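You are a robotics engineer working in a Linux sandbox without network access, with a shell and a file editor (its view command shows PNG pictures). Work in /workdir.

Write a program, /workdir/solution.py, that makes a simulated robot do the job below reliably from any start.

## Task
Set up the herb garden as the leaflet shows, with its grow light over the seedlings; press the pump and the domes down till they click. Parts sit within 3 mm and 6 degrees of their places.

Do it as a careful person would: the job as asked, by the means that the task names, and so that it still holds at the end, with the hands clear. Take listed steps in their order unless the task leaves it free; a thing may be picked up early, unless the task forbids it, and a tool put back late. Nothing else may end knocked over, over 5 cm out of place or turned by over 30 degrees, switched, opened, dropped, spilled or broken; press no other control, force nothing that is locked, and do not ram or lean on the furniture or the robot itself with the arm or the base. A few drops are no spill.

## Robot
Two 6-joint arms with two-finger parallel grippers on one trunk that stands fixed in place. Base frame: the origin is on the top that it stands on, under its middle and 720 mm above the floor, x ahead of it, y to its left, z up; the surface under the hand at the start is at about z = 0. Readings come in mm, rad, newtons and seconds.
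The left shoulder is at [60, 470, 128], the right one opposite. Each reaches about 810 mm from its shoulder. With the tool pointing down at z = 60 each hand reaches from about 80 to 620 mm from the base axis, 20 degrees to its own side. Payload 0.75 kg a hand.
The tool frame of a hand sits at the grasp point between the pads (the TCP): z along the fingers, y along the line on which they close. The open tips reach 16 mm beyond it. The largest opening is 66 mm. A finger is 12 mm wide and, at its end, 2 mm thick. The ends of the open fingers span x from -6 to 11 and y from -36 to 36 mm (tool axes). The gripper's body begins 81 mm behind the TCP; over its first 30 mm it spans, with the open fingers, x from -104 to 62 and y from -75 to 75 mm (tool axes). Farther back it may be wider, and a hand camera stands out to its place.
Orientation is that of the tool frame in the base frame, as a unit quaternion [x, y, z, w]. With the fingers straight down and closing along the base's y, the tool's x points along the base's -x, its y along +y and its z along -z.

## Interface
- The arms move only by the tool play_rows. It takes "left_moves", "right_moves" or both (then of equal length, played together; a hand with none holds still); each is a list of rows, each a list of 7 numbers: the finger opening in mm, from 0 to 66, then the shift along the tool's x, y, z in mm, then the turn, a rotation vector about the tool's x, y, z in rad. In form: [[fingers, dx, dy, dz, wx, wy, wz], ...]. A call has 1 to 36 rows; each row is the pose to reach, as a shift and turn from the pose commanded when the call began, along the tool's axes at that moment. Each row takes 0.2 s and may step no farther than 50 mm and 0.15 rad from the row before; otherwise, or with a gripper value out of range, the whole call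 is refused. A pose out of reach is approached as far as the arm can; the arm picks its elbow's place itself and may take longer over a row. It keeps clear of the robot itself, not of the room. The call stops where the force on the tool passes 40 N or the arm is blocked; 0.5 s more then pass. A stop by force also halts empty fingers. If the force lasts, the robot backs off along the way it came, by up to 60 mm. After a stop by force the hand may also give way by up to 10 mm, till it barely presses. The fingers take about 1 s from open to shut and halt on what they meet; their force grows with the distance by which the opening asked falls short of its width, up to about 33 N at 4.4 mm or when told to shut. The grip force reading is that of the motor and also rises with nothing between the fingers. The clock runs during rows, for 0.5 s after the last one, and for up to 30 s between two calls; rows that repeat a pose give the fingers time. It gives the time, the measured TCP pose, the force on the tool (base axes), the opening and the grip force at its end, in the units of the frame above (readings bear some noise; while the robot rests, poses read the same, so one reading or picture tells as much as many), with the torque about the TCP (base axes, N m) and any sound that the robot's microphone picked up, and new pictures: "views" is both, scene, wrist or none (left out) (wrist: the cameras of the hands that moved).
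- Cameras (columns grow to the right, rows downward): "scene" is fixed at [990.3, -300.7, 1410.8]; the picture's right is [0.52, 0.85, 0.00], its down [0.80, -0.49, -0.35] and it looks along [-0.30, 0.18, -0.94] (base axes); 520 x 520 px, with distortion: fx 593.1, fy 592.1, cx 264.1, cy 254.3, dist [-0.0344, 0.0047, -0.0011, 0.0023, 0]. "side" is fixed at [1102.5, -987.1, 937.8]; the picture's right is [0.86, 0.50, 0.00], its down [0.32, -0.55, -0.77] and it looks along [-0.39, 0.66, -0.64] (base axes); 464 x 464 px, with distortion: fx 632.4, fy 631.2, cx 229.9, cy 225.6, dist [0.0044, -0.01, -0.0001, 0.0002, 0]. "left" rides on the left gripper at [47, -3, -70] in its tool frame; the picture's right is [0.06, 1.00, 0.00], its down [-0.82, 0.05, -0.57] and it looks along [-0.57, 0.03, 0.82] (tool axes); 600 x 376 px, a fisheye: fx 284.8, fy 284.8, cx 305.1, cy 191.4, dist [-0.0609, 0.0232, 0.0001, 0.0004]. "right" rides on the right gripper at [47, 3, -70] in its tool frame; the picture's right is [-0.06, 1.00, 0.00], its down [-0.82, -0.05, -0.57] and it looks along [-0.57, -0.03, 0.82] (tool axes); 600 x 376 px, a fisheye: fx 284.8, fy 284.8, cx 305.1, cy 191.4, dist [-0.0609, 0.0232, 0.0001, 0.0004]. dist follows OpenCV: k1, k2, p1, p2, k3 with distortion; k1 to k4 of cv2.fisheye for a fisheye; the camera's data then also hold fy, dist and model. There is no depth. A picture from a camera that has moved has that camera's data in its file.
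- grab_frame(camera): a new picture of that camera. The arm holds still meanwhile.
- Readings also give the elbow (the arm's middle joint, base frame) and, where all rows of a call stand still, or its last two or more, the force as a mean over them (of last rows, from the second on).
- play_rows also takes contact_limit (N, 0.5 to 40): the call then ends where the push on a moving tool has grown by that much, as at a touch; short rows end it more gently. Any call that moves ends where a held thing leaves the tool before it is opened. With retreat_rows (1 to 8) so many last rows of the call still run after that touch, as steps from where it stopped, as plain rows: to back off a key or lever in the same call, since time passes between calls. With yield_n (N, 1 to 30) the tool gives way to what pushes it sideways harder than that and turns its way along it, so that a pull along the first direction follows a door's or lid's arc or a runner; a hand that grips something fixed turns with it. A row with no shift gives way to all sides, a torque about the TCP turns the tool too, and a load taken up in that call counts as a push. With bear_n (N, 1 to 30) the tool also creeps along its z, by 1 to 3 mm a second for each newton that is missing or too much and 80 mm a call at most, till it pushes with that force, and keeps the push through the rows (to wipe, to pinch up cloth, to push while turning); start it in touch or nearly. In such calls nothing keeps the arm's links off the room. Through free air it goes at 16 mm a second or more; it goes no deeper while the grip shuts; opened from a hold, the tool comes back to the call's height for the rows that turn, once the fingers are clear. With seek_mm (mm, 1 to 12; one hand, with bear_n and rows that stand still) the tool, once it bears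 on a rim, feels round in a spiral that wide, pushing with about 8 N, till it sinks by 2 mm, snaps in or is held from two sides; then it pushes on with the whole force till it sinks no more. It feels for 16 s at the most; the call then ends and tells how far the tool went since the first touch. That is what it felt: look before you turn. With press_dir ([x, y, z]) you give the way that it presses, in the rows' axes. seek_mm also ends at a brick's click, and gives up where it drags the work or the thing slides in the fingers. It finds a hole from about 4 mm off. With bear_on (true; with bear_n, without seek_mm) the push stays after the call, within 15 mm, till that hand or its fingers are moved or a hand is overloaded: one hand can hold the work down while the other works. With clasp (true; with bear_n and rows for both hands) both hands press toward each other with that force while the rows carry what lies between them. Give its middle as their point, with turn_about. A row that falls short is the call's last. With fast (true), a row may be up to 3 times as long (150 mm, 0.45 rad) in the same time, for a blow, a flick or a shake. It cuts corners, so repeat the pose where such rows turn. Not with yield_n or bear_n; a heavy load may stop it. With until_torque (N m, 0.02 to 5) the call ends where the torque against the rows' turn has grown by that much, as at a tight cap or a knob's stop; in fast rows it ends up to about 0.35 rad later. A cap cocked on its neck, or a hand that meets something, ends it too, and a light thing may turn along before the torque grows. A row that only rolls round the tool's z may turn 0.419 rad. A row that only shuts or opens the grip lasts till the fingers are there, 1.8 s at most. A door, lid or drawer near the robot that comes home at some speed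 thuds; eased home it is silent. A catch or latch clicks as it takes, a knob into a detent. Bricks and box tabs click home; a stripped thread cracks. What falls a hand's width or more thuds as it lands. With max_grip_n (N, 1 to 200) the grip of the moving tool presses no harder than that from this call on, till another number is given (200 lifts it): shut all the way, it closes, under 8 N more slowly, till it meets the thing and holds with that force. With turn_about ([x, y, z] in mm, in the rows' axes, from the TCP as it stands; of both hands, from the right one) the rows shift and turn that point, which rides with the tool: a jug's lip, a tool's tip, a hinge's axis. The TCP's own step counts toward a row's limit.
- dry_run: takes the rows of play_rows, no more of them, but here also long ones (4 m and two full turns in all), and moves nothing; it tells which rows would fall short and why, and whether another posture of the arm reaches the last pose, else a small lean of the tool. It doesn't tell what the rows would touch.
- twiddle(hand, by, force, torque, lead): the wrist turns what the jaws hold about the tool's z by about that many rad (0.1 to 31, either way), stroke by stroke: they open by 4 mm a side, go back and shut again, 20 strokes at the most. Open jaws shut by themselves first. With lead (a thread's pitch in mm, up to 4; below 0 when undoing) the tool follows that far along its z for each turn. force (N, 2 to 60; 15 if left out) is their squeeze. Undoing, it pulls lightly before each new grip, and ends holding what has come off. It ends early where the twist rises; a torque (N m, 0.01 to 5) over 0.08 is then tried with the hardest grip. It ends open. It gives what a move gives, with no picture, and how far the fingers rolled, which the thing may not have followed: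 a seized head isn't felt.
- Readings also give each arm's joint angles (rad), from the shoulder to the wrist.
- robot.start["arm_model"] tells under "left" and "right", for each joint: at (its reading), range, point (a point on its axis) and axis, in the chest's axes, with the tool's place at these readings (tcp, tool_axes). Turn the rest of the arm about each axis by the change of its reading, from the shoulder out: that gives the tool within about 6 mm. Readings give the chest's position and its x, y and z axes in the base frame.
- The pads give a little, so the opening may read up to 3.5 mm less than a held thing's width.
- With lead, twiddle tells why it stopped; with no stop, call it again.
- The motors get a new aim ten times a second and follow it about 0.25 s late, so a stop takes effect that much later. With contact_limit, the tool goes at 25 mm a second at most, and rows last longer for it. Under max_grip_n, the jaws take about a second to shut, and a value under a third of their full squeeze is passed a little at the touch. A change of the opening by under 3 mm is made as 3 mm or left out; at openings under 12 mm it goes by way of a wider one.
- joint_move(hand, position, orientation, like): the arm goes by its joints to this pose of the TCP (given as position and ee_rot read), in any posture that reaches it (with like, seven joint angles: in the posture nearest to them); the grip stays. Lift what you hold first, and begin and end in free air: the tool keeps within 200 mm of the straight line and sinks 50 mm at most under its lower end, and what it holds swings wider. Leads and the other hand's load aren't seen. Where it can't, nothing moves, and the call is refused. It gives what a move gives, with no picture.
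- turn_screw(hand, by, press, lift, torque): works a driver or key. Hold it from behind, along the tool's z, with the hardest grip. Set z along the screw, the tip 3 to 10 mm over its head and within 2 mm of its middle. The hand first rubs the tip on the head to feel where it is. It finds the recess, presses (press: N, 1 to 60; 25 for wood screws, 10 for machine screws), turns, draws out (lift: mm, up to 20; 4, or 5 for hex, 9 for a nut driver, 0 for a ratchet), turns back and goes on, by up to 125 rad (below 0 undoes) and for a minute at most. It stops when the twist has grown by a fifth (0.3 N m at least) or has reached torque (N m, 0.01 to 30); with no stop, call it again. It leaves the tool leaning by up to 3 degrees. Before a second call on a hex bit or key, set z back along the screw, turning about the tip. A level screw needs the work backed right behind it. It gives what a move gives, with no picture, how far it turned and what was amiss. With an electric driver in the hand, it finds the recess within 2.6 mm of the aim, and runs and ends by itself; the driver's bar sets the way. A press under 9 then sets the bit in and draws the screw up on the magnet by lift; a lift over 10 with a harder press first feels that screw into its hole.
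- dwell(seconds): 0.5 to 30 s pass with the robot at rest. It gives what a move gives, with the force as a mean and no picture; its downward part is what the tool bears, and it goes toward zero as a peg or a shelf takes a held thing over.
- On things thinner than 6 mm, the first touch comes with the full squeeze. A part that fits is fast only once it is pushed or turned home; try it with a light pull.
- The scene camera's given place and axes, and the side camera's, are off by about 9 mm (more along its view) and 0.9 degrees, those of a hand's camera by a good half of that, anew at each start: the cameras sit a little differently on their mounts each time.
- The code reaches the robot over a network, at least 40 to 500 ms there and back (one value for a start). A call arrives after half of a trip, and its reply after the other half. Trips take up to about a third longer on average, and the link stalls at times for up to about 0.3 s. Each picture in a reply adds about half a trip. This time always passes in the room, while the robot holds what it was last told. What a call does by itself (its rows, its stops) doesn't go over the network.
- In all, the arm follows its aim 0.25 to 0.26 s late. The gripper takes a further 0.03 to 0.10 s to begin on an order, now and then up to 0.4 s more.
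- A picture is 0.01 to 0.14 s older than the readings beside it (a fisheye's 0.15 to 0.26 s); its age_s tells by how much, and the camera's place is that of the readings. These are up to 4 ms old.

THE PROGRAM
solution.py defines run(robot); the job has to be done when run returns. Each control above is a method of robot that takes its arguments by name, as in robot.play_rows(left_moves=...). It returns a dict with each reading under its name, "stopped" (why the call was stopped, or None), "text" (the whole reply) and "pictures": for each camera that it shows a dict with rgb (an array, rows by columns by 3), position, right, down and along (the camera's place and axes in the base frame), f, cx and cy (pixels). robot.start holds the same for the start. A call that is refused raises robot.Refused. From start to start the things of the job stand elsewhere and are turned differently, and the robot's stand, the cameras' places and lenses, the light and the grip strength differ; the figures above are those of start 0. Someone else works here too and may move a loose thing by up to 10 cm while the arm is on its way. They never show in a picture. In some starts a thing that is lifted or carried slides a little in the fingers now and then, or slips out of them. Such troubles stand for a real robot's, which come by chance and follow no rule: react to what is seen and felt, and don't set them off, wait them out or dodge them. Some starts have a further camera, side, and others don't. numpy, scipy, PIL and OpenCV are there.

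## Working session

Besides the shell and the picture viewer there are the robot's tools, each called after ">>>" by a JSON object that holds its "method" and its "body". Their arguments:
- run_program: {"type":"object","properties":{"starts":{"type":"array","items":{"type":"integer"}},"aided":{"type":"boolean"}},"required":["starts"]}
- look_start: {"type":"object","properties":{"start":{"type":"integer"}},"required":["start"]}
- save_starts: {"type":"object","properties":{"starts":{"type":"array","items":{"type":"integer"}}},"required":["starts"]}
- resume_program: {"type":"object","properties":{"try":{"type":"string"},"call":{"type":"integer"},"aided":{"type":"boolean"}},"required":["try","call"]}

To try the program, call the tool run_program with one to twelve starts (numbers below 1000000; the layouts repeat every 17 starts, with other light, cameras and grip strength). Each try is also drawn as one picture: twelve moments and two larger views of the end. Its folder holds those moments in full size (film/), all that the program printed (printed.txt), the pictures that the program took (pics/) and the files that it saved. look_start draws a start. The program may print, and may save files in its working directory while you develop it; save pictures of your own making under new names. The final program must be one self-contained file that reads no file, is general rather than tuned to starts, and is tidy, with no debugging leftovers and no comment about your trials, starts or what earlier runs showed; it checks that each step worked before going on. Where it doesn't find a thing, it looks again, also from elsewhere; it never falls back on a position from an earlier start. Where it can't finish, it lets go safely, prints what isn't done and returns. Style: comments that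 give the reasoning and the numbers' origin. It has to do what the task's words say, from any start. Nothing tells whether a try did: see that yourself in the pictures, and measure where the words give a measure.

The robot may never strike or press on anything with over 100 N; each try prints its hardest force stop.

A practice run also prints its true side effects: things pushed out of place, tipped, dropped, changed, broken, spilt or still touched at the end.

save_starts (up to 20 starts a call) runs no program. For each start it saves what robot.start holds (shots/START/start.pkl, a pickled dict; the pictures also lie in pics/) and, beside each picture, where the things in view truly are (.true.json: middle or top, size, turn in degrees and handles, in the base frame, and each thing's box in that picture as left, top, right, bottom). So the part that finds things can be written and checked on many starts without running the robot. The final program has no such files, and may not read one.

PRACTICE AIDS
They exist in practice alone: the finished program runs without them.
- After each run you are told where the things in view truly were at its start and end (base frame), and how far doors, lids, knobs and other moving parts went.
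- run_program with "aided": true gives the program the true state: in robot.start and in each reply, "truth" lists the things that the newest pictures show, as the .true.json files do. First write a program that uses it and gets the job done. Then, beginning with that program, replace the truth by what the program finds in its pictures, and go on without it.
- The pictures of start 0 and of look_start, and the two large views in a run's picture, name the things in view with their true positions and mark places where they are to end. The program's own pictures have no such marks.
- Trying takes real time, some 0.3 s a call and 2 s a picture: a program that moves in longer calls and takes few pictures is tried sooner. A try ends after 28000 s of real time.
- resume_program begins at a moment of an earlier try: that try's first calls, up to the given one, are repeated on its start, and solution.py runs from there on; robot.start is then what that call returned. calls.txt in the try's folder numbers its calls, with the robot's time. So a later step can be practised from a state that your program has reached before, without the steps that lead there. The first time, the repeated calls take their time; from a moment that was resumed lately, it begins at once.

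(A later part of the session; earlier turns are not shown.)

```bash
cd /workdir && cat src/90*
```

```text
# --------------------------------------------------------------------- the job

CLICKS = ("pump", "dome")
DROPPED_IN = ("pot", "seedling")        # they taper, and so find their own middle
HOVER = 6.0                             # a part is lined up this far over a mouth; closer, shadows blur its outline
# Where a part that sticks at a mouth is tried next (mm): the fits have about a millimetre of play all round.
TAPS = [np.zeros(3)] * 3 + [radius * rot_z(angle * DEG) @ X for radius, angles in ((1.2, (0, 180, 90, 270)), (2.4, (45, 225, 135, 315)))
                            for angle in angles]
TRIES = 14                              # steps and retries for one part


def only(grasp, width):
    return grasp[None], np.array([width]), np.zeros(1)


def slacks(views):
    """How far (mm) the cameras may give way in a fit of a held part: not its own hand's, which comes first."""
    return [0.01] + [1.5] * (len(views) - 1)


class Gardener(Watcher):
    """Takes the parts one by one and puts them into the tank."""

    def __init__(self, robot):
        super().__init__(robot)
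        self.seats = {}                 # where each part in the garden belongs, in the tank's frame
        self.origins = {}               # where each part last lay on the table
        self.tried = []                 # each arm and tool pose with which a part was gone for
        self.stop = None                # the held part's next stop, if that isn't the garden
        self.measured_by = None         # the arm that last measured the tank
        self.measured = None            # and the pose that it found

    # ------------------------------------------------------------ taking

    def plan(self, part, seat):
        """The arm and grasp with which to take a part, and the part's next stop; None if there is no way.
        The stop is None for the garden, else a pose with the grasp, if any, that takes the part over there."""
        grasps = grasps_of(part.kind)
        start, end = Station(self, part, part.pose, grasps), Station(self, part, self.tank.pose @ seat, grasps, final=True)
        for side, tool in self.tried:       # the part still lies there, so a grip like that one came to nothing
            unlike = (start.tools - tool) * [1, 1, 1, 0.02]
            start.costs[SIDES.index(side)] += ramp(np.sqrt(np.square(unlike).sum((-2, -1))), 0.8, 0.3)
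        legs, cost = plan_for(self, part, self.tank, start, end)
        passing = part.kind in BALANCE and cost > 2 * LEG + 1 and hand_over_for(self, part, start, end)
        if passing and passing[-1] < cost + 2:
            (side, grasp, twin), taker, frame, cost = passing
            stop = frame, (start.grasps[taker[1]], start.widths[taker[1]])
        elif legs:
            _, (side, grasp, twin), station, _ = legs[0]
            stop = None if station is end else (station.pose, None)
        else:
            return None
        return self.arms[SIDES[side]], (twins_of(part.kind)[twin] @ start.grasps[grasp], start.widths[grasp]), stop

    def grip(self, arm, part, grasp, width):
        """Measure a part, come at it, look once more and close the fingers on it."""
        planned = part.pose
        arm.fingers(opening_for(width))
        views = self.inspect(arm, part)
        if turn_between(part.kind, planned, part.pose) > 12 * DEG:
            raise Trouble(f"the {part.kind} lies otherwise than it seemed")
        self.go(arm, joints_for(arm.side, part.pose @ grasp @ BACKED))
        if not self.refit(part, views + [self.look(arm)], FINE):
            raise Trouble(f"the {part.kind} has moved")
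        arm.settle(part.pose @ grasp @ BACKED, 2)
        arm.straight(part.pose @ grasp @ pose(-3 * Z), step=8)
        arm.settle(part.pose @ grasp, 1)
        arm.width = width
        arm.fingers(0, max_grip_n=SQUEEZE[part.kind])
        if not arm.holds():
            arm.fingers(opening_for(width))
            arm.straight(arm.tool @ BACKED)
            raise Trouble(f"the fingers missed the {part.kind}")
        # The closing fingers have drawn the part to their middle.
        in_hand = inverse(arm.tool) @ part.pose
        arm.held = part
        arm.in_hand = arm.gripped = shifted(in_hand, -(in_hand @ grasp)[1, 3] * Y)

    def let_go(self, arm, opening):
        arm.held = None
        arm.fingers(opening)

    def in_hand_freedom(self, arm):
        """Between the pads a part slides, mostly downward, and turns round the line on which they close;
        a long one also droops."""
        if not arm.holds():
            raise Trouble(f"the {arm.held.kind} has slipped out")
        tool, droop = arm.tool, 3 if arm.held.kind in BALANCE else 1
        pads = tool @ pose(CONTACT, rot_y(np.arctan2(tool[2, 0], tool[2, 2])))
        return Freedom([arm.held], pads, [droop, 2 + droop, droop, 1, 0.5, 3], tool @ arm.gripped)

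    def follow_slip(self, arm, views, moves):
        """The light can slide and turn between the pads by more than a fit seeks, and its post has edges enough for a fit to
        catch on a wrong one. So fits are also begun after each of these moves; one that is borne out clearly better is kept."""
        part, merits, frames = arm.held, [], []
        if part.kind != "light":
            return
        for move in (np.eye(4), *moves):
            part.pose = move @ arm.tool @ arm.in_hand
            fit([self.in_hand_freedom(arm)], views, self.scenery, FINE, slacks(views))
            merits.append(part.support - 0.07 * bool(merits))
            frames.append(part.pose)
        if np.argmax(merits):
            arm.in_hand = arm.gripped = inverse(arm.tool) @ frames[np.argmax(merits)]
        part.pose = arm.tool @ arm.in_hand

    def own_view(self, arm):
        """A picture from the hand that holds a part."""
        view = self.look(arm)
        self.follow_slip(arm, [view], [pose(-drop * Z) for drop in (5, 10, 15, 20)])
        return view

    def check_hold(self, arm):
        """See how the part sits in the hand."""
        view = self.own_view(arm)
        fit([self.in_hand_freedom(arm)], [view], self.scenery, COARSE[1:], 0.01)
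        arm.in_hand = inverse(arm.tool) @ arm.held.pose

    def twin_for(self, arm, frame, final=False):
        """The twin in which the held part, as it really sits in the hand, can be brought to a pose; or None."""
        entry = Station(self, arm.held, frame, only(inverse(arm.in_hand), arm.width), final).choose(arm.side)
        return entry and twins_of(arm.held.kind)[entry[2]]

    def hand_over(self, giver, frame, grasp, width):
        part, taker = giver.held, self.other(giver)
        self.go(giver, joints_for(giver.side, frame @ inverse(giver.in_hand)))
        self.check_hold(giver)
        self.grip(taker, part, grasp, width)
        self.stop = None
        self.let_go(giver, opening_for(giver.width))
        giver.straight(giver.tool @ BACKED)
        self.park(giver)
        self.check_hold(taker)

    def places_for(self, arm, wished):
        """Poses on the table for the held part: the wished ones, where it lay, then any."""
        yield from [*wished, *self.origins.get(arm.held, ())]
        for anywhere in (False, True):
            yield from (spot.pose for spot in spots_for(self, arm.held, self.tank, only(inverse(arm.in_hand), arm.width), anywhere))

    def set_down(self, arm, *wished, gaps=(0, 12)):
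        """Put the held part on the table; with a gap under it if the fingers would be in the way. Tells whether there was a place."""
        for gap, frame in ((gap, frame) for gap in gaps for frame in self.places_for(arm, wished)):
            twin = self.twin_for(arm, shifted(frame, gap * Z))
            if twin is not None:
                break
        else:
            return False
        frame = shifted(frame, gap * Z) @ twin
        self.go(arm, joints_for(arm.side, shifted(frame, LIFT * Z) @ inverse(arm.in_hand)))
        self.check_hold(arm)
        goal = frame @ inverse(arm.in_hand)
        arm.settle(shifted(goal, (BOARD + 4) * Z), 2)
        arm.lower(shifted(goal, -7 * Z), 4)
        arm.relax()
        self.let_go(arm, opening_for(arm.width))
        arm.straight(arm.tool @ BACKED)
        return True

    def draw_tank(self):
        """Drag the open tank by a wall toward the arms, back the way that it was moved; by less than the 5 cm
        that would put it out of place. Tells whether there was a way."""
        tank, grasps = self.tank, grasps_of("tank")
        back = (self.first_place - tank.centre) * [1, 1, 0]
        goal = shifted(tank.pose, 44 * (unit(back) if back[0] < -20 else -X))
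        legs, _ = cheapest(Station(self, tank, tank.pose, grasps), [], Station(self, tank, goal, grasps))
        skin = apply(goal, tank.shape.skin)
        if not legs or any(thing.distance(skin, 10).min() < 3 for thing in self.things if thing not in self.garden):
            return False
        side, grasp, _ = legs[0][1]
        arm, self.measured_by = self.arms[SIDES[side]], None
        self.park(self.other(arm))
        self.grip(arm, tank, grasps[0][grasp], grasps[1][grasp])
        try:
            arm.straight(shifted(arm.tool, (goal - tank.pose)[:3, 3] * [1, 1, 0]), step=4, free=False)
            arm.relax()
        finally:
            self.let_go(arm, opening_for(arm.width))
            for part in self.garden[1:]:
                part.pose = tank.pose @ self.seats[part]
        arm.straight(arm.tool @ BACKED)
        self.measure_garden(arm)
        return True

    def nudge(self, part):
        """Push a part that no hand can close on toward more room, and look where it has got to."""
        for arm in sorted(self.arms.values(), key=lambda arm: norm(SHOULDER[arm.side] - part.centre)):
            self.measure_garden(arm)
            self.park(self.other(arm))
            self.inspect(arm, part)
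            stroke = stroke_for(self, arm.side, part, self.tank)
            if stroke:
                break
        else:
            return
        begin, end = stroke
        arm.fingers(0, max_grip_n=5)
        try:
            self.go(arm, joints_for(arm.side, begin @ BACKED))
            arm.settle(begin @ BACKED, 1.5)
            arm.straight(begin, step=6, free=False)
            arm.straight(end, step=3, free=False)
            arm.straight(end @ BACKED, free=False)
            part.pose = shifted(part.pose, (end - begin)[:3, 3])
            self.park(arm)
        finally:
            self.measured_by = None
        arm.fingers(OPEN)
        self.find_again(part)

    # --------------------------------------------------------- putting in

    def measure_garden(self, arm):
        if self.measured_by is not arm:
            self.measured_by = None
            self.park(self.other(arm))
            self.inspect(arm, self.tank)
            self.measured_by, self.measured = arm, self.tank.pose

    def host(self, kind, seat):
        """The pot onto which a dome goes."""
        pots = [thing for thing in self.garden if thing.kind == "pot" and kind == "dome"]
        return min(pots, key=lambda pot: norm(self.seats[pot][:3, 3] - seat[:3, 3]), default=None)

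    def target(self, kind, seat):
        """The pose for a part in the base frame. A dome's follows its pot, which has some play in the deck."""
        frame, host = self.tank.pose @ seat, self.host(kind, seat)
        if host:
            frame[:2, 3] = apply(host.pose, 50 * Z)[:2]
        return frame

    def tool_at(self, arm, seat, height, offset=0):
        """The tool's pose that has the held part so high over its seat."""
        return shifted(self.target(arm.held.kind, seat), height * Z + offset) @ inverse(arm.in_hand)

    def height(self, arm, seat):
        """How high the held part's foot is over its seat, at its highest corner."""
        return local(self.target(arm.held.kind, seat), apply(arm.held.pose, arm.held.foot))[:, 2].max()

    def reached(self, arm, seat, stands):
        """The height after a touch. A long part turns in the fingers rather than hold the hand up, so it is looked at."""
        if arm.held.kind in BALANCE:
            self.sight(arm, seat, stands, COARSE[1:])
        return self.height(arm, seat)

    def sight(self, arm, seat, stands, reaches=FINE, least=0.2):
        """Measure the held part and the garden in the same pictures. The hand's own camera can't tell
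        distances along its view, so the other hand's camera looks from the side, at each of its stands."""
        part, host, watcher = arm.held, self.host(arm.held.kind, seat), self.other(arm)

        def adjust_to(views):
            freedoms = [Freedom(self.garden, pose(apply(self.tank.pose, RIM * Z)), [0.2, 0.2, 0.5, 1.5, 1.5, 0.8], self.measured),
                        self.in_hand_freedom(arm)]
            if host:
                freedoms.append(Freedom([host], host.pose @ pose(45 * Z), [0.5, 0.5, 0.01, 0.7, 0.7, 0.5], self.tank.pose @ self.seats[host]))
            fit(freedoms, views, self.scenery, reaches, slacks(views))
            arm.in_hand = inverse(arm.tool) @ part.pose

        views = [self.own_view(arm)]
        adjust_to(views)
        verdicts = [verdict(self.tank, least)]
        for stand in sorted(stands, key=lambda q: np.abs(q - watcher.q).max()):
            if np.abs(stand - watcher.q).max() > 0.05:
                self.go(watcher, stand)
            # The two arms disagree by some millimetres, so first the other camera is put where its picture says.
            side = self.look(watcher)
            side.pose, = fit([Freedom(self.garden + [part], part.pose, [0.01] * 6)], [side], self.scenery, COARSE[:5], 4)
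            verdicts.append(verdict(self.tank, least))
            if verdicts[-1] is not False:
                views.append(side)
        if False in verdicts and True not in verdicts:
            self.measured_by = None
            raise Trouble("the tank has moved")
        if len(views) > 1:
            pads = self.in_hand_freedom(arm).pivot
            self.follow_slip(arm, views, [pads @ pose(axes=rot_y(angle * DEG)) @ inverse(pads) for angle in (-2, 2, -4, 4, -6, 6)])
            adjust_to(views)

    def watch(self, arm, seat):
        """Postures from which the other hand's camera sees the held part meet its place. A long part gets two,
        since its own hand's camera sees little of that."""
        part, watcher, mouth = arm.held, self.other(arm), MOUTHS[arm.held.kind][-1]
        tools = [self.tool_at(arm, seat, share * CLEAR[part.kind]) for share in (0, 0.5, 1)]
        ghosts = [Thing("unknown", tool @ arm.in_hand, part.shape) for tool in tools]
        ghosts += [Thing("unknown", piece.pose, piece.shape) for tool in (tools[0], tools[0] @ BACKED, tools[2])
                   for piece in arm_pieces(arm.side, joints_for(arm.side, tool), parting(part.kind, arm.width)) if not np.isnan(piece.pose).any()]
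        points = apply(shifted(self.target(part.kind, seat), (mouth + 3) * Z), part.foot)
        steep = 0.5 if points[:, 2].max() < self.table + RIM else 0.8 if part.kind == "light" else 1.0
        stands, earlier = [], [types.SimpleNamespace(place=(tools[0] @ arm.camera)[:3, 3])]
        with self.keeping_off(ghosts):
            for _ in range(2 if part.kind in BALANCE else 1):
                if self.take_stand(watcher, part, points, 150 + 60 * (part.kind == "deck"), earlier, steep):
                    stands.append(watcher.q)
                    earlier.append(types.SimpleNamespace(place=(watcher.tool @ watcher.camera)[:3, 3]))
        return stands

    def line_up(self, arm, seat, stands, height, offset=0):
        """Hold the part so high over its seat; look again after any large correction."""
        for _ in range(3):
            self.sight(arm, seat, stands)
            miss = norm((arm.held.pose[:3, 3] - self.target(arm.held.kind, seat)[:3, 3] - offset)[:2])
            arm.settle(self.tool_at(arm, seat, height, offset), 0.9)
            if miss < 3:
                return

    def add_to_garden(self, part, seat):
        part.pose = self.target(part.kind, seat)
        self.garden.append(part)
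        self.seats[part] = seat

    def insert(self, arm, seat):
        """Put the held part into its place and let it go."""
        part, kind = arm.held, arm.held.kind
        self.measure_garden(arm)
        twin = self.twin_for(arm, self.target(kind, seat), final=True)
        if twin is None:
            raise Misfit(f"the {kind} can't go in as it is held")
        seat = seat @ twin
        # A first look is taken from over the whole garden, in case that has been moved.
        top = max(thing.corners[:, 2].max() for thing in self.garden) - self.target(kind, seat)[2, 3]
        self.go(arm, raised(arm.side, joints_for(arm.side, self.tool_at(arm, seat, CLEAR[kind])), max(0, top + 15 - CLEAR[kind])))
        stands = self.watch(arm, seat)
        self.sight(arm, seat, stands, COARSE[1:], 0.35)
        self.go(arm, joints_for(arm.side, self.tool_at(arm, seat, CLEAR[kind])))
        clear = self.tool_at(arm, seat, CLEAR[kind])[2, 3]
        try:
            self.line_up(arm, seat, stands, CLEAR[kind] if kind == "dome" else MOUTHS[kind][0] + HOVER)
            if kind in DROPPED_IN:
                arm.lower(self.tool_at(arm, seat, lift_for(kind, inverse(arm.in_hand), arm.width) or -3), 12)
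            else:
                for mouth in MOUTHS[kind]:
                    self.enter(arm, seat, stands, mouth)
            arm.relax()
            self.let_go(arm, parting(kind, arm.width))
            self.add_to_garden(part, seat)
        finally:
            if kind == "light" and not arm.held:        # its bar is over the fingers
                arm.straight(arm.tool @ BACKED, step=9)
            else:
                arm.rise(clear - arm.tool[2, 3])
        self.park(self.other(arm))

    def enter(self, arm, seat, stands, mouth):
        """Feel for a mouth with the held part, and after the last one take it all the way home."""
        kind, clicks = arm.held.kind, arm.clicks
        # Aimed so much too deep, a part that misses the mouth bears on the rim with about 3 N.
        depth = 5 if kind == "deck" else 7
        for offset in TAPS:
            arm.straight(self.tool_at(arm, seat, mouth + HOVER, offset), step=6, free=False)
            self.line_up(arm, seat, stands, mouth + HOVER, offset)
            arm.straight(self.tool_at(arm, seat, mouth - depth, offset), step=4, free=False)
            if self.reached(arm, seat, stands) < mouth - 2 and (mouth != MOUTHS[kind][-1] or self.press_home(arm, seat, stands, offset, clicks)):
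                return
        raise Misfit(f"the {kind} won't go in")

    def press_home(self, arm, seat, stands, offset, clicks):
        """Lower the held part till it bears, and push it straight down, harder and harder, till it clicks or,
        if it has no catch, is at the bottom. Tells whether it is."""
        kind = arm.held.kind

        def home():
            return arm.clicks > clicks if kind in CLICKS else self.reached(arm, seat, stands) < 3

        # Under a hard push the hand slides 1 mm toward its shoulder and would drag a dome's pot along; so it is aimed further out.
        out = unit((arm.tool[:3, 3] - SHOULDER[arm.side]) * [1, 1, 0]) * (kind == "dome")
        # The catches take up to 25 N, and the joints' friction up to 8 N more.
        for force in (7, 12, 16, 20, 24, 27, 30, 33, 33) if kind in CLICKS else (5, 8, 8):
            if force < 11 and self.height(arm, seat) > 0:
                arm.lower(self.tool_at(arm, seat, -4, offset), 10)
            done = home()
            if done or kind == "deck" or (kind in CLICKS and self.height(arm, seat) > 6):
                break
            # The robot's own limit of 40 N, friction included, may end a push.
            with contextlib.suppress(Stopped):
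                aim = self.tool_at(arm, seat, self.height(arm, seat), offset + out)
                arm.push(joints_for(arm.side, aim), arm.held.pose[:3, 3], -force * Z)
        else:
            done = home()
        arm.relax()
        return done

    def offset(self, part):
        """How far a part, as last measured, lies off its seat. The light leans in its socket, so its foot counts."""
        point = part.middle * (part.kind != "light")
        return apply(part.pose, point) - apply(self.tank.pose @ self.seats[part], point)

    def sits(self, part):
        """Whether a part is down on its seat within the task's 3 mm and 6 degrees. Sideways a seat leaves under 2 mm
        of play, less than a faint outline can be measured to; so there only a plain miss counts."""
        offset = self.offset(part)
        return norm(offset[:2]) < 6 and -5 < offset[2] < 3 and turn_between(part.kind, part.pose, self.tank.pose @ self.seats[part]) < 6 * DEG

    def confirm(self, arm, part):
        """Measure a part that was let go; if it doesn't sit in its place, it counts as loose again."""
        views, points = [], some_points(part)
        points = points[points[:, 2] > self.table + (DECK_TOP if len(self.garden) > 4 else 0)]
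        for _ in range(2):
            views = self.study(arm, part, points, 140 + 0.5 * part.radius, 2, views)
            fit([Freedom(self.garden, pose(apply(self.tank.pose, RIM * Z)), [0.3, 0.3, 2, 3, 3, 2]),
                 Freedom([part], pose(part.centre), [3, 3, 3, 2, 2, 3])], views, self.scenery, COARSE[1:])
            self.measured_by, self.measured = arm, self.tank.pose
            if verdict(part) is not False and self.sits(part):
                # It rests level on its seat, so only where it lies within its play is worth keeping.
                part.pose = shifted(self.tank.pose @ self.seats[part], np.clip(self.offset(part), -1.2, 1.2) * [1, 1, 0])
                return
        self.garden.remove(part)
        if verdict(part) is False:
            self.find_again(part)
        raise Trouble(f"the {part.kind} doesn't sit in its place")

    # ------------------------------------------------------------ the whole

    def take(self, kind, seat, begun):
        """Pick up a loose part of a kind; one that was begun with comes first."""
        loose = [thing for thing in self.things if thing.kind == kind and thing not in self.garden]
        # A part that lies needs a slanting hand at the tank, for which there is more room early on.
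        loose.sort(key=lambda thing: (thing is not begun, thing.pose[2, 2] > 0.9, norm(thing.centre - self.tank.centre)))
        for part in loose:
            plan = self.plan(part, seat)
            if plan:
                return part, *plan
        # Beyond x = 500 a hand may not reach the tank's floor.
        if not (len(self.garden) < 4 and self.tank.centre[0] > 500 and self.draw_tank()):
            self.nudge(loose[0])
        raise Trouble(f"no way to take a {kind}")

    def lift(self, arm, part, grasp):
        # The hand that is to put the part in measures the garden while it is still empty.
        if not self.stop or self.stop[1]:
            self.measure_garden(self.other(arm) if self.stop else arm)
        self.park(self.other(arm))
        self.tried.append((arm.side, part.pose @ grasp[0]))
        self.grip(arm, part, *grasp)
        if (np.abs(local(self.tank.pose, part.centre)[:2]) > [150, 70]).any():
            self.origins[part] = [part.pose]
        arm.rise(LIFT)
        self.check_hold(arm)

    def recover(self, part, seat, afresh):
        """After a step has failed: find a part that has slipped out; to begin afresh, set down one that hasn't."""
        arm = self.holder(part)
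        if arm is None:
            return
        arm.relax()
        if arm.holds():
            if afresh:
                self.park(self.other(arm))
                self.set_down(arm)
            return
        self.let_go(arm, arm.width)
        if norm((part.pose - self.target(part.kind, seat))[:2, 3]) > 20:
            self.find_again(part)
        else:       # it may have fallen into its place; if it has a catch, it is taken again to be pressed home
            self.add_to_garden(part, seat)
            self.confirm(arm, part)
            if part.kind in CLICKS:
                self.garden.remove(part)

    def install(self, kind, seat):
        """Bring a part to a seat, by way of the table or the other hand if need be."""
        part, troubles = None, []
        for _ in range(TRIES):
            try:
                if troubles and part:
                    self.recover(part, seat, len(troubles) > 1 or isinstance(troubles[-1], Misfit))
                    if part in self.garden:
                        return
                if not (part and self.holder(part)):
                    troubles = []
                    part, arm, grasp, self.stop = self.take(kind, seat, part)
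                    self.lift(arm, part, grasp)
                if self.stop and not self.stop[1]:
                    if not self.set_down(self.holder(part), self.stop[0]):
                        raise Trouble(f"no place to set the {kind} down")
                    continue
                if self.stop:
                    self.hand_over(self.holder(part), self.stop[0], *self.stop[1])
                arm = self.holder(part)
                self.insert(arm, seat)
                self.confirm(arm, part)
                return
            except Lost:
                raise
            except MISHAPS as trouble:
                print(f"{trouble}; trying again")
                troubles.append(trouble)
        raise Trouble(f"the {kind} could not be put in")

    def work(self):
        """The leaflet's steps, in their order."""
        self.survey()
        for kind, place in (("float", TUBE), ("pump", 0 * X), ("deck", 0 * X)):
            self.install(kind, pose(place + LEVEL[kind] * Z))
        for kind in ("pot", "seedling", "dome"):
            # The hole furthest from the parts comes first, so that no part is carried over another.
            supply = np.mean([thing.centre for thing in self.things if thing.kind == kind], 0)
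            for x in sorted(HOLES, key=lambda x: -norm(apply(self.tank.pose, x * X) - supply)):
                self.install(kind, pose(x * X + LEVEL[kind] * Z))
        self.install("light", pose(SOCKET + LEVEL["light"] * Z))

    def withdraw(self):
        """Set down whatever is still held, and take the hands clear."""
        for arm in self.arms.values():
            with contextlib.suppress(*MISHAPS):
                if arm.held and arm.holds():
                    self.set_down(arm, gaps=(0, 12, 40, 80))
        for arm in self.arms.values():
            with contextlib.suppress(*MISHAPS):
                self.park(arm)

    def undone(self):
        """The parts that are not in the garden."""
        counts = {kind: STOCK[kind] - sum(part.kind == kind for part in self.garden) for kind in LEVEL}
        return [f"{count} x {kind}" for kind, count in counts.items() if count]


def run(robot):
    gardener = Gardener(robot)
    try:
        gardener.work()
    except MISHAPS as trouble:
        print("Stopped:", trouble)
    gardener.withdraw()
    print("Not put in: " + ", ".join(gardener.undone()) if gardener.undone() else "The herb garden is set up.")
```

```bash
cd /workdir && cat src/70* 
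```

```text
# ---------------------------------------------------------------- planning

MARGIN = 12.0       # free space round a travelling arm, which cuts corners by some millimetres
BOARD = 8.0         # the boards on which the parts are laid out are this thick
# The links as balls: how far along the line from shoulder to elbow (-1 to 0) and on to the wrist (0 to 1), how far
# aside, and the radius. They are flat, and widest at the elbow with its two motors.
BALLS = np.array([(along, sign * 26, 25) for along in np.arange(-0.5, 0, 0.1) for sign in (1, -1)]
                 + [(along, sign * (30 - 45 * along), 30) for along in np.arange(0, 0.65, 0.09) for sign in (1, -1)]
                 + [(0.72, 0, 45), (0.82, 0, 45), (0.91, 0, 36), (1, 0, 35)])
SWEEP = np.array([650, 650, 500, 280, 280, 130])       # how far from each joint's axis the arm reaches
CONTACT = np.array([2.5, 0, 10])        # the middle of the pads' ends, in the tool's frame
LENS = np.array([47.0, 0, -70])         # and the camera's place


def strain(q):
    """How awkward postures are: infinite near a joint's limit, a stretched elbow or a straight wrist."""
    bend = q[..., 2] - CRANK
    fine = ((q > JOINT_LOW + 0.12) & (q < JOINT_HIGH - 0.12)).all(-1) & (bend > 0.25) & (q[..., 4] > 0.25) & (np.abs(q[..., 3]) < 2.3)
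    return np.where(fine, ramp(bend, 0.6, 0.25) + 0.6 * ramp(q[..., 4], 0.6, 0.25)
                    + 0.15 * np.abs(q[..., 3]) + 0.3 * ramp(np.abs(q[..., 5]), 2, 3), np.inf)


def raised(side, q, height):
    """The posture with the hand so much higher: straight up, or else swung up at the shoulder."""
    tool = forward(side, q)
    straight = joints_for(side, shifted(tool, height * Z))
    if strain(straight) < 1.2 and np.abs(straight - q).max() < 1:
        return straight
    return q - [0, height / norm((tool[:3, 3] - SHOULDER[side])[:2]), 0, 0, 0, 0]


def random_tools(random, side, target, count):
    """Tool poses, yet to be placed, that lean more or less the way from the shoulder to a target, at any roll."""
    toward = target - SHOULDER[side]
    angles = random.uniform([-1.4, -0.4, -np.pi], [1.4, 1.5, np.pi], (count, 3)) + [np.arctan2(toward[1], toward[0]), 0, 0]
    tools = np.tile(np.eye(4), (count, 1, 1))
    tools[:, :3, :3] = Rotation.from_euler("ZYZ", angles * [1, -1, 1] + [0, np.pi, 0]).as_matrix()
    return tools


class Bench:
    """The table with what stands on it, and the two arms."""

    def __init__(self, robot):
        self.robot = robot
        self.arms = {side: Arm(robot, side) for side in SIDES}
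        self.things = []
        self.table = 0.0
        self.random = np.random.default_rng(0)

    def other(self, arm):
        return self.arms["left" if arm.side == "right" else "right"]

    def gaps(self, side, postures, opening, obstacles, load=None, floor=None):
        """For each posture, the least free space round the arm and its load (a thing and its pose in the hand)."""
        chains = [chain(side, q) for q in postures]
        tools = np.array([tool for tool, _, _ in chains])
        skin = hand_shape(round(opening)).skin
        spare = np.where(skin[:, 2] < -60, 2.0, 0)       # the gripper's body is known less well than its fingers
        if load:
            skin, spare = np.vstack([skin, apply(load[1], load[0].shape.skin)]), np.r_[spare, np.zeros(len(load[0].shape.skin))]
        skin = skin @ tools[:, :3, :3].transpose(0, 2, 1) + tools[:, None, :3, 3]
        shares = np.c_[np.maximum(-BALLS[:, 0], 0), 1 - np.abs(BALLS[:, 0]), np.maximum(BALLS[:, 0], 0), BALLS[:, 1]]
        balls = shares @ np.array([[*points[::2], axes[1]] for _, points, axes in chains])
        gaps = np.minimum((skin[..., 2] - spare).min(1) - (self.table + BOARD if floor is None else floor), 25)
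        # The robot won't bring a hand up to the box on which its arm stands.
        gaps = np.minimum(gaps, np.maximum(np.abs(skin - SHOULDER[side])[..., :2].max(-1) - 108, skin[..., 2] - 135).min(1))
        for points, thickness, cap in ((skin, spare, 27), (balls, BALLS[:, 2], 70)):
            low, high = points.min(1) - cap, points.max(1) + cap
            for thing in obstacles:
                corners = thing.corners
                near = ((low < corners.max(0)) & (high > corners.min(0))).all(1)
                if near.any():
                    gaps[near] = np.minimum(gaps[near], (thing.distance(points[near], cap) - thickness).min(1))
        if load and load[0].kind in BALANCE:
            in_hand = np.array([local(tool @ load[1], centres) for tool, centres in zip(tools, balls)])
            gaps = np.minimum(gaps, (load[0].shape.distance(in_hand) - BALLS[:, 2]).min(1))
        return gaps

    def arm_gaps(self, arm, postures):
        obstacles = [thing for thing in self.things if thing is not arm.held] + self.other(arm).pieces()
        return self.gaps(arm.side, postures, arm.opening, obstacles, arm.held and (arm.held, arm.in_hand))

    def route(self, arm, goal):
        """A free path to a posture, or None. Low and plain ways come first, so that what slips does not fall far."""
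        side, start, known = arm.side, arm.q, {}
        ends = list(zip((start, goal), self.arm_gaps(arm, [start, goal])))
        if ends[1][1] < -2.5:       # more than an error of measurement
            return None

        def rows(way):
            path = []
            for a, b in itertools.pairwise(way):
                key = a.tobytes() + b.tobytes()
                if key not in known:
                    known[key] = self.stretch(arm, a, b, ends)
                if known[key] is None:
                    return None
                path += known[key]
            return path

        for a, b in sorted(itertools.product((0, 30, 60, 100, 150, 210), repeat=2), key=lambda pair: sum(pair) + 0.3 * max(pair)):
            path = rows([start, raised(side, start, a), raised(side, goal, b), goal])
            if path is not None:
                return path
        # Else a tree of random steps grows from either end, till the two see each other.
        trees = [[[start]], [[goal]]]
        for step in range(500):
            tree, other = trees[step % 2], trees[1 - step % 2]
            way = tree[int(len(tree) * self.random.random() ** 0.5)]
            if self.random.random() < 4 / (step / 10 + 5):
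                tool = forward(side, way[-1])
                new = joints_for(side, shifted(tool, self.random.uniform(0, 90) * Z - self.random.uniform(0, 120) * tool[:3, 2]))
            else:
                new = way[-1] + self.random.random() * (0.5 * (other[-1][-1] - way[-1]) + self.random.normal(0, [0.3, 0.3, 0.4, 0.6, 0.5, 0.8]))
            if np.isinf(strain(new)) or rows([way[-1], new]) is None:
                continue
            tree.append(way + [new])
            nearest = min(other, key=lambda branch: np.abs(branch[-1] - new) @ SWEEP)
            if rows([new, nearest[-1]]) is not None:
                way = (tree[-1] + nearest[::-1])[::-1 if step % 2 else 1]
                for i in range(len(way) - 2, 0, -1):
                    if rows([way[i - 1], way[i + 1]]) is not None:
                        del way[i]
                return rows(way)
        return None

    def stretch(self, arm, a, b, ends):
        """The rows from one posture to another, shorter where space is tight; None if they aren't free."""
        sweep = np.abs(b - a) @ SWEEP * (1.5 if arm.held and arm.held.kind in BALANCE else 1)
        if sweep < 0.5:
            return []
        shares = np.linspace(0, 1, int(sweep / 30) + 3)
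        postures = a + np.outer(shares, b - a)
        tools = np.array([forward(arm.side, q) for q in postures])
        places = tools[:, :3, 3]
        # Near its ends a path need be no freer than they are.
        wanted = np.min([np.minimum(gap - 2 + 0.05 * norm(places - forward(arm.side, q)[:3, 3]), MARGIN) for q, gap in ends], 0)
        gaps = np.zeros(len(postures))
        for chunk in (np.s_[2::4], np.s_[0::4], np.s_[1::2]):       # most ways fail at the first few postures
            gaps[chunk] = self.arm_gaps(arm, postures[chunk])
            if (gaps[chunk] < wanted[chunk]).any():
                return None
        turns = norm(np.diff(tools[:, :3, :3], axis=0).reshape(-1, 9)) / np.sqrt(2)
        rows = np.maximum(norm(np.diff(places, axis=0)) / np.clip(1.6 * gaps[1:], 12, 38), turns / 0.125)
        rows = np.r_[0, np.cumsum(rows)]
        return [a + share * (b - a) for share in np.interp(np.linspace(0, rows[-1], int(rows[-1]) + 2)[1:], rows, shares)] + [b]

    def vantages(self, arm, subject, points, distance, earlier, steep):
        """Postures, best first, from which the camera sees a subject's points, and not as in the earlier views."""
        target = points.mean(0)
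        tools = random_tools(self.random, arm.side, target, 700)
        sights = tools[:, :3, :3] @ arm.camera[:3, :3] @ unit([0, -0.3, 1])     # the fingers fill the picture's lower half
        stretch = 1 + 0.6 * self.random.random(len(tools)) ** 2
        eyes = target - sights * distance * stretch[:, None]
        tools[:, :3, 3] = eyes - tools[:, :3, :3] @ arm.camera[:3, 3]
        postures = joints_for(arm.side, tools)
        costs = 0.3 * strain(postures) + 0.25 * np.abs(postures - arm.q).max(1) + 1.5 * stretch + (angle_between(sights, -Z) - steep) ** 2
        for view in earlier:
            costs += 2 * ramp(angle_between(sights, target - view.place), 1.1, 0)
        blinds = [thing for thing in self.things + self.other(arm).pieces() if thing not in (subject, arm.held) and thing.kind != "unknown"]
        order = np.argsort(costs)[:min(200, np.isfinite(costs).sum())]
        costs = [costs[i] + 3 * hidden(eyes[i], points, blinds + [Thing(arm.held.kind, tools[i] @ arm.in_hand)] if arm.held else blinds).mean()
                 for i in order]
        for i in order[np.argsort(costs)]:
            if self.arm_gaps(arm, postures[i:i + 1])[0] > MARGIN + 2:
                yield postures[i]


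def opening_for(width):
    return min(OPEN, width + 16)


@functools.cache
def grasps_of(kind):
    """Every tool pose (in the part's frame) in which the hand can close on the part, with width and cost."""
    shape, found = SHAPES[kind], []
    leans = np.arange(0, 140, 7.5) if kind in ROUND else np.arange(-180, 180, 15 if kind == "light" else 7.5)
    for (site, closing, width, depth, cost), lean, flip in itertools.product(GRIPS[kind], leans * DEG, (1, -1)):
        along = turn(closing * lean) @ (X if closing[2] else -Z)
        axes = np.c_[np.cross(flip * closing, along), flip * closing, along]
        grasp = pose(site - axes @ [CONTACT[0], 0, 16 - depth], axes)
        shut, wide = hand_shape(round(width + 1)).skin, hand_shape(round(opening_for(width))).skin
        gaps = [shape.distance(apply(grasp, shut)) + np.where(shut[:, 2] < -60, -5, 1),
                shape.distance(apply(grasp, wide)) - 1, shape.distance(apply(grasp, wide - 20 * Z)) - 1,
                shape.distance(apply(grasp, [LENS])) - 30]      # any closer, the part would blind the camera
        if min(map(np.min, gaps)) > 0:
            found.append((grasp, width, cost + (0 if kind == "light" else 0.5 * lean ** 2)))
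    return tuple(map(np.array, zip(*found)))


def twins_of(kind):
    """The turns about a part's upright axis that leave it the same."""
    count = 24 if kind in ROUND else 2 if kind == "pump" else 1
    return np.array([pose(axes=rot_z(2 * np.pi * k / count)) for k in range(count)])


def lift_for(kind, grasp, width):
    """How far above its place a part has to be let go, for the fingers' sake."""
    if kind not in GUARD:
        return 0.0
    return max(0.0, GUARD[kind] + 3 - apply(grasp, hand_shape(round(width), False).corners)[:, 2].min())


BACK = 35.0         # a hand comes at a part from this far back, and leaves the same way
BACKED = pose(-BACK * Z)
LIFT = 25.0


def parting(kind, width):
    """How far the fingers open in the garden, where there is little room. The light leans a little once it is free."""
    return opening_for(width) if kind == "light" else min(OPEN, width + 9)


def cramp(gap):
    """The cost of having only so much room round the hand."""
    return 1.2 * ramp(gap, 9, 1)


class Station:
    """A pose of a part, and what it costs to hold it there with each arm, grasp and twin (an entry). The
    costs begin as those of the postures; the room round the hand is checked only for those that get chosen."""

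    def __init__(self, bench, part, frame, grasps, final=False):
        self.bench, self.part, self.pose, self.final = bench, part, frame, final
        self.grasps, self.widths, self.own_costs = grasps
        self.rise = CLEAR[part.kind] if final else LIFT
        self.tools = frame @ twins_of(part.kind)[None] @ self.grasps[:, None]
        lifts = np.array([lift_for(part.kind, *pair) if final else 0 for pair in zip(self.grasps, self.widths)])[:, None]
        up = self.tools + pose(self.rise * Z) - np.eye(4)
        self.tools[..., 2, 3] += lifts
        self.floor = min(apply(frame, part.shape.corners)[:, 2].min() + 1, bench.table + BOARD)
        # In the garden the hand leaves upward, unless the light's bar is in the way.
        away = up if final and part.kind != "light" else self.tools @ BACKED
        self.postures = np.array([joints_for(side, np.array([self.tools, away, up])) for side in SIDES])
        self.costs = strain(self.postures).max(1) + self.own_costs[:, None] + (lifts / 22) ** 2
        self.costs[np.abs(self.postures - self.postures[:, :1]).max((1, 4)) > 0.9] = np.inf
        self.costs += 0.3 * (1 + self.tools[..., 2, 2]) + turning_load(part.kind, frame, self.tools)
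        if final:                                   # a part that sits askew in the hand takes some 20 mm more reach
            self.costs += ramp(np.nan_to_num(self.postures[..., 2].min(1)) - CRANK, 0.6, 0.3)
        if final and part.kind == "light":          # held by its bar, it would tilt in the fingers and jam
            self.costs += 3 * ((self.grasps @ pose(CONTACT))[:, 2, 3, None] > 190)
        if final and part.kind != "deck":           # the hand's camera should look toward the part's foot
            cameras = self.grasps @ bench.arms["right"].mount
            self.costs += 0.8 * ramp(angle_between(cameras[:, :3, 2], -cameras[:, :3, 3]), 0.4, 0.7)[:, None]
        # The room between the hand and the table is quickly worked out for all entries, and rules out most.
        self.headroom = self.tools[..., 2, 3] - self.floor + np.array(
            [(tools[:, 2, :3] @ hand_shape(round(parting(part.kind, width))).corners.T).min(1) for tools, width in zip(self.tools, self.widths)])
        self.costs += np.where(self.headroom > -2, cramp(self.headroom), np.inf)
        self.checked = np.zeros(self.costs.shape, bool)

    def check(self, entry, least=1.0):
        """Add what the lack of room costs."""
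        side, grasp, twin = entry
        self.checked[entry] = True
        obstacles = [thing for thing in self.bench.things if thing is not self.part]
        tool, width, gap = self.tools[grasp, twin], self.widths[grasp], np.inf
        openings = (parting(self.part.kind, width) if self.final else opening_for(width), width)
        for end, opening in zip(self.postures[side, 1:, grasp, twin], openings):
            if gap > least:
                path = joints_for(SIDES[side], np.array([tool, *line(tool, forward(SIDES[side], end), 24)]))
                gap = min(gap, self.bench.gaps(SIDES[side], path, opening, obstacles, floor=self.floor).min())
        self.costs[entry] += cramp(gap) - cramp(self.headroom[grasp, twin]) if gap > least else np.inf

    def best(self, side, grasp):
        return side, grasp, int(self.costs[side, grasp].argmin())

    def choose(self, side):
        """The best entry for an arm and the first grasp, or None. What was planned with may have come out
        a little differently, so the room may be less than a plan asks for."""
        for _ in range(self.costs.shape[2] + 1):
            entry = self.best(SIDES.index(side), 0)
            if np.isinf(self.costs[entry]):
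                break
            if self.checked[entry]:
                return entry
            self.check(entry, least=-2.0)
        return None


def turning_load(kind, frame, tools):
    """The cost of a long part's weight, which turns it most easily round the line on which the fingers close."""
    if kind not in BALANCE:
        return 0.0
    torque = np.cross(apply(frame, BALANCE[kind]) - (tools[..., :3, 3] + tools[..., :3, :3] @ CONTACT), Z)
    return (np.sum(torque * tools[..., :3, 1], -1) / 60) ** 2 + (norm(torque) / 120) ** 2


LEG = 2.0       # the cost of setting a part down and taking it anew


def cheapest(start, spots, end):
    """The cheapest checked chain of at most five legs: a list of (station, entry, station, entry), and its cost."""
    stations = [start, *spots, end]
    least = np.array([station.costs.min(2).ravel() for station in stations])
    legs = (least[:, None] + least[None]).min(2) + LEG
    for _ in range(4000):
        np.fill_diagonal(legs, 0)
        totals = [legs[0]]      # what it costs to get to each station in at most 1, 2, ... legs
        while len(totals) < 5:
            totals.append((totals[-1][:, None] + legs).min(0))
        if np.isinf(totals[-1][-1]):
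            break
        stops = [len(stations) - 1]
        for before in totals[-2::-1]:
            stops.append((before + legs[:, stops[-1]]).argmin())
        stops = list(dict.fromkeys([0, *stops[::-1]]))
        chain_, unchecked = [], []
        for i, j in itertools.pairwise(stops):
            side, grasp = np.unravel_index((least[i] + least[j]).argmin(), start.costs.shape[:2])
            chain_.append((stations[i], stations[i].best(side, grasp), stations[j], stations[j].best(side, grasp)))
            unchecked += [k_entry for k_entry in ((i, chain_[-1][1]), (j, chain_[-1][3])) if not stations[k_entry[0]].checked[k_entry[1]]]
        if not unchecked:
            return chain_, totals[-1][-1]
        # The first and the last station are common to all chains, so what they rule out is ruled out for good.
        k, entry = min(unchecked, key=lambda pair: 0 < pair[0] < len(stations) - 1)
        stations[k].check(entry)
        least[k] = stations[k].costs.min(2).ravel()
        legs[k] = legs[:, k] = (least[k] + least).min(1) + LEG
    return None, np.inf


def spots_for(bench, part, tank, grasps, anywhere):
    """Stations at which a part can be set down. The table is bare along the tank's two sides; anywhere
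    else a board's edge may lie under the part, which only flat parts don't mind."""
    obstacles = [thing for thing in bench.things if thing is not part]
    places = apply(tank.pose, [(x, sign * y, 0) for x in (-65, 0, 65) for sign in (1, -1) for y in (105, 130, 155)])
    if anywhere:
        ends = [thing.centre[1] for thing in bench.things if thing.kind in LEVEL] + [-330, 330]
        places = np.vstack([places, bench.random.uniform([300, min(ends), bench.table], [610, max(ends), bench.table], (150, 3))])
    bare = np.arange(len(places)) < 18
    room = np.min([thing.distance(places + 25 * Z, 90) for thing in obstacles], 0) - 0.05 * np.abs(places[:, 0] - 350) + 40 * bare
    chosen = []
    for i in np.argsort(-room):
        if places[i, 0] < 630 and all(norm(places[i] - places[j]) > (50 if bare[i] else 80) for j in chosen):
            chosen.append(i)
    spots = []
    for i, rest in itertools.product(chosen[:12 if anywhere else 4], RESTS[part.kind][:3 if part.kind == "pump" else 2]):
        upright = abs(rest[2, 2]) > 0.99
        for yaw in [0] if upright and part.kind in ROUND else np.arange(8) * np.pi / (8 if upright and part.kind == "pump" else 4):
            frame = resting(part.kind, rot_z(yaw) @ rest, places[i])
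            skin = apply(frame, part.shape.skin)
            if skin[:, 0].max() < 670 and min(thing.distance(skin, 20).min() for thing in obstacles) > MARGIN:
                spots.append(Station(bench, part, frame, grasps))
                spots[-1].costs += 0.3 * (not upright) + (not bare[i]) * (2 if upright and part.kind in ROUND else 0.5)
    return spots


def plan_for(bench, part, tank, start, end):
    """The first leg of the cheapest way from the start to the end, or None."""
    grasps = start.grasps, start.widths, start.own_costs
    legs, cost = cheapest(start, [], end)
    for anywhere, enough in ((False, 2 * LEG + 1.5), (True, 12)):
        if cost > enough and (part.kind != "light" or anywhere):
            legs, cost = min((legs, cost), cheapest(start, spots_for(bench, part, tank, grasps, anywhere), end), key=lambda plan: plan[1])
    return legs, cost


def hand_over_for(bench, part, start, end):
    """For a part too long to be turned on the table: the cheapest pose in the air at which one hand can
    pass it to the other. Gives the entries at the start and at the end, that pose and the cost."""
    usable = []
    for station in (start, end):
        order = np.array(np.unravel_index(np.argsort(station.costs, None), station.costs.shape)).T
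        for entry in order[:min(260, np.isfinite(station.costs).sum())]:
            if not station.checked[tuple(entry)]:
                station.check(tuple(entry))
        usable.append([entry for entry in map(tuple, order) if station.checked[entry] and np.isfinite(station.costs[entry])][:60])
    if not all(usable):
        return None
    frames = np.tile(np.eye(4), (900, 1, 1))
    frames[:, :3, :3] = Rotation.random(len(frames), rng=bench.random).as_matrix()
    frames[:, :3, 3] = bench.random.uniform([330, -120, 250], [520, 120, 380], (len(frames), 3)) - frames[:, :3, :3] @ part.middle
    costs, postures = [], []
    for station, entries in zip((start, end), usable):
        tools = np.array([frames @ station.grasps[grasp] for _, grasp, _ in entries])
        postures.append(np.array([joints_for(SIDES[entry[0]], np.array([tool, tool @ BACKED]))
                                  for entry, tool in zip(entries, tools)]))
        load = np.array([turning_load(part.kind, frame, tools[:, k]) for k, frame in enumerate(frames)]).T
        travel = np.abs(postures[-1][:, 0] - np.array([station.postures[side, 0, grasp, twin] for side, grasp, twin in entries])[:, None]).sum(-1)
        own = np.array([station.costs[entry] for entry in entries])
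        costs.append(strain(postures[-1]).max(1) + load + 0.06 * np.nan_to_num(travel) + own[:, None])
    pairs = []
    for (i, giver), (j, taker) in itertools.product(*map(enumerate, usable)):
        if giver[0] != taker[0] and norm(start.grasps[giver[1], :3, 3] - end.grasps[taker[1], :3, 3]) > 55:
            pairs += [(costs[0][i, k] + costs[1][j, k], i, j, k) for k in np.argsort(costs[0][i] + costs[1][j])[:2]]
    obstacles = [thing for thing in bench.things if thing is not part]
    for cost, i, j, k in sorted(pair for pair in pairs if np.isfinite(pair[0]))[:400]:
        giver, taker = usable[0][i], usable[1][j]
        giving = arm_pieces(SIDES[giver[0]], postures[0][i, 0, k], opening_for(start.widths[giver[1]]))
        if (bench.gaps(SIDES[taker[0]], postures[1][j, :, k], opening_for(end.widths[taker[1]]), obstacles + giving).min() > 20
                and bench.gaps(SIDES[giver[0]], postures[0][i, :, k], OPEN, obstacles, (part, inverse(start.grasps[giver[1]]))).min() > 20):
            return giver, taker, frames[k], cost + 2 * LEG
    return None


STROKE = 40.0       # how far a fingertip pushes a part that is boxed in


def stroke_for(bench, side, part, tank):
    """The tool's poses at the beginning and the end of a push with shut fingers that gains a part the most room; or None."""
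    obstacles = [thing for thing in bench.things if thing is not part]

    def room(points):
        return np.min([thing.distance(points, 90) for thing in obstacles], 0)

    # Fingertips close to the part, each with a way that leads into it and takes it neither into something nor to the table's edge.
    skin, count = apply(part.pose, part.shape.skin), 40000
    floor = skin[:, 2].min() + 1
    tips = bench.random.choice(skin, count) + bench.random.normal(0, 6, (count, 3))
    tips = tips[(np.abs(part.distance(tips, 20) - 7) < 2.5) & (tips[:, 2] > floor + 5) & (room(tips) > 3)]
    ways = unit(bench.random.normal(0, [1, 1, 0], (len(tips), 3)))
    depths = -np.min([part.distance(tips + travel * ways, 20) for travel in (10, 14, 18, 22)], 0)
    gains = np.array([room(part.centre + travel * ways) for travel in (8, STROKE)]) - room(part.centre[None])
    good = (depths > 1.5) & (gains > [[-1.5], [-4]]).all(0) & (part.centre[0] + STROKE * ways[:, 0] < max(620, part.centre[0]))
    costs = 0.6 * ramp(depths, 6, 1) - gains[1] / STROKE - 0.5 * ways @ unit((part.centre - tank.centre) * [1, 1, 0])
    if not good.any():
        return None
    chosen = bench.random.choice(np.flatnonzero(good), 8000)
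    begins = random_tools(bench.random, side, part.centre, len(chosen))
    begins[:, :3, 3] = tips[chosen] - begins[:, :3, :3] @ [CONTACT[0], 0, 14]
    ends = begins.copy()
    ends[:, :3, 3] += STROKE * ways[chosen]
    postures = joints_for(side, np.array([begins @ BACKED, begins, ends, ends @ BACKED]))
    costs = costs[chosen] + 0.3 * strain(postures).max(0) + np.where(np.ptp(postures, axis=0).max(1) < 0.9, 0, np.inf)
    order = np.argsort(costs)[:np.isfinite(costs).sum()]
    for some in np.array_split(order, len(order) // 100 + 1) if len(order) else ():
        for i in some[bench.gaps(side, postures[1, some], 0, obstacles + [part], floor=floor) > 1]:
            ways_in, way_on = np.linspace(postures[0, i], postures[1, i], 4), [*np.linspace(postures[1, i], postures[2, i], 4), postures[3, i]]
            if all(bench.gaps(side, way, 0, things, floor=floor).min() > 1 for way, things in ((ways_in, obstacles + [part]), (way_on, obstacles))):
                return begins[i], ends[i]
    return None
```

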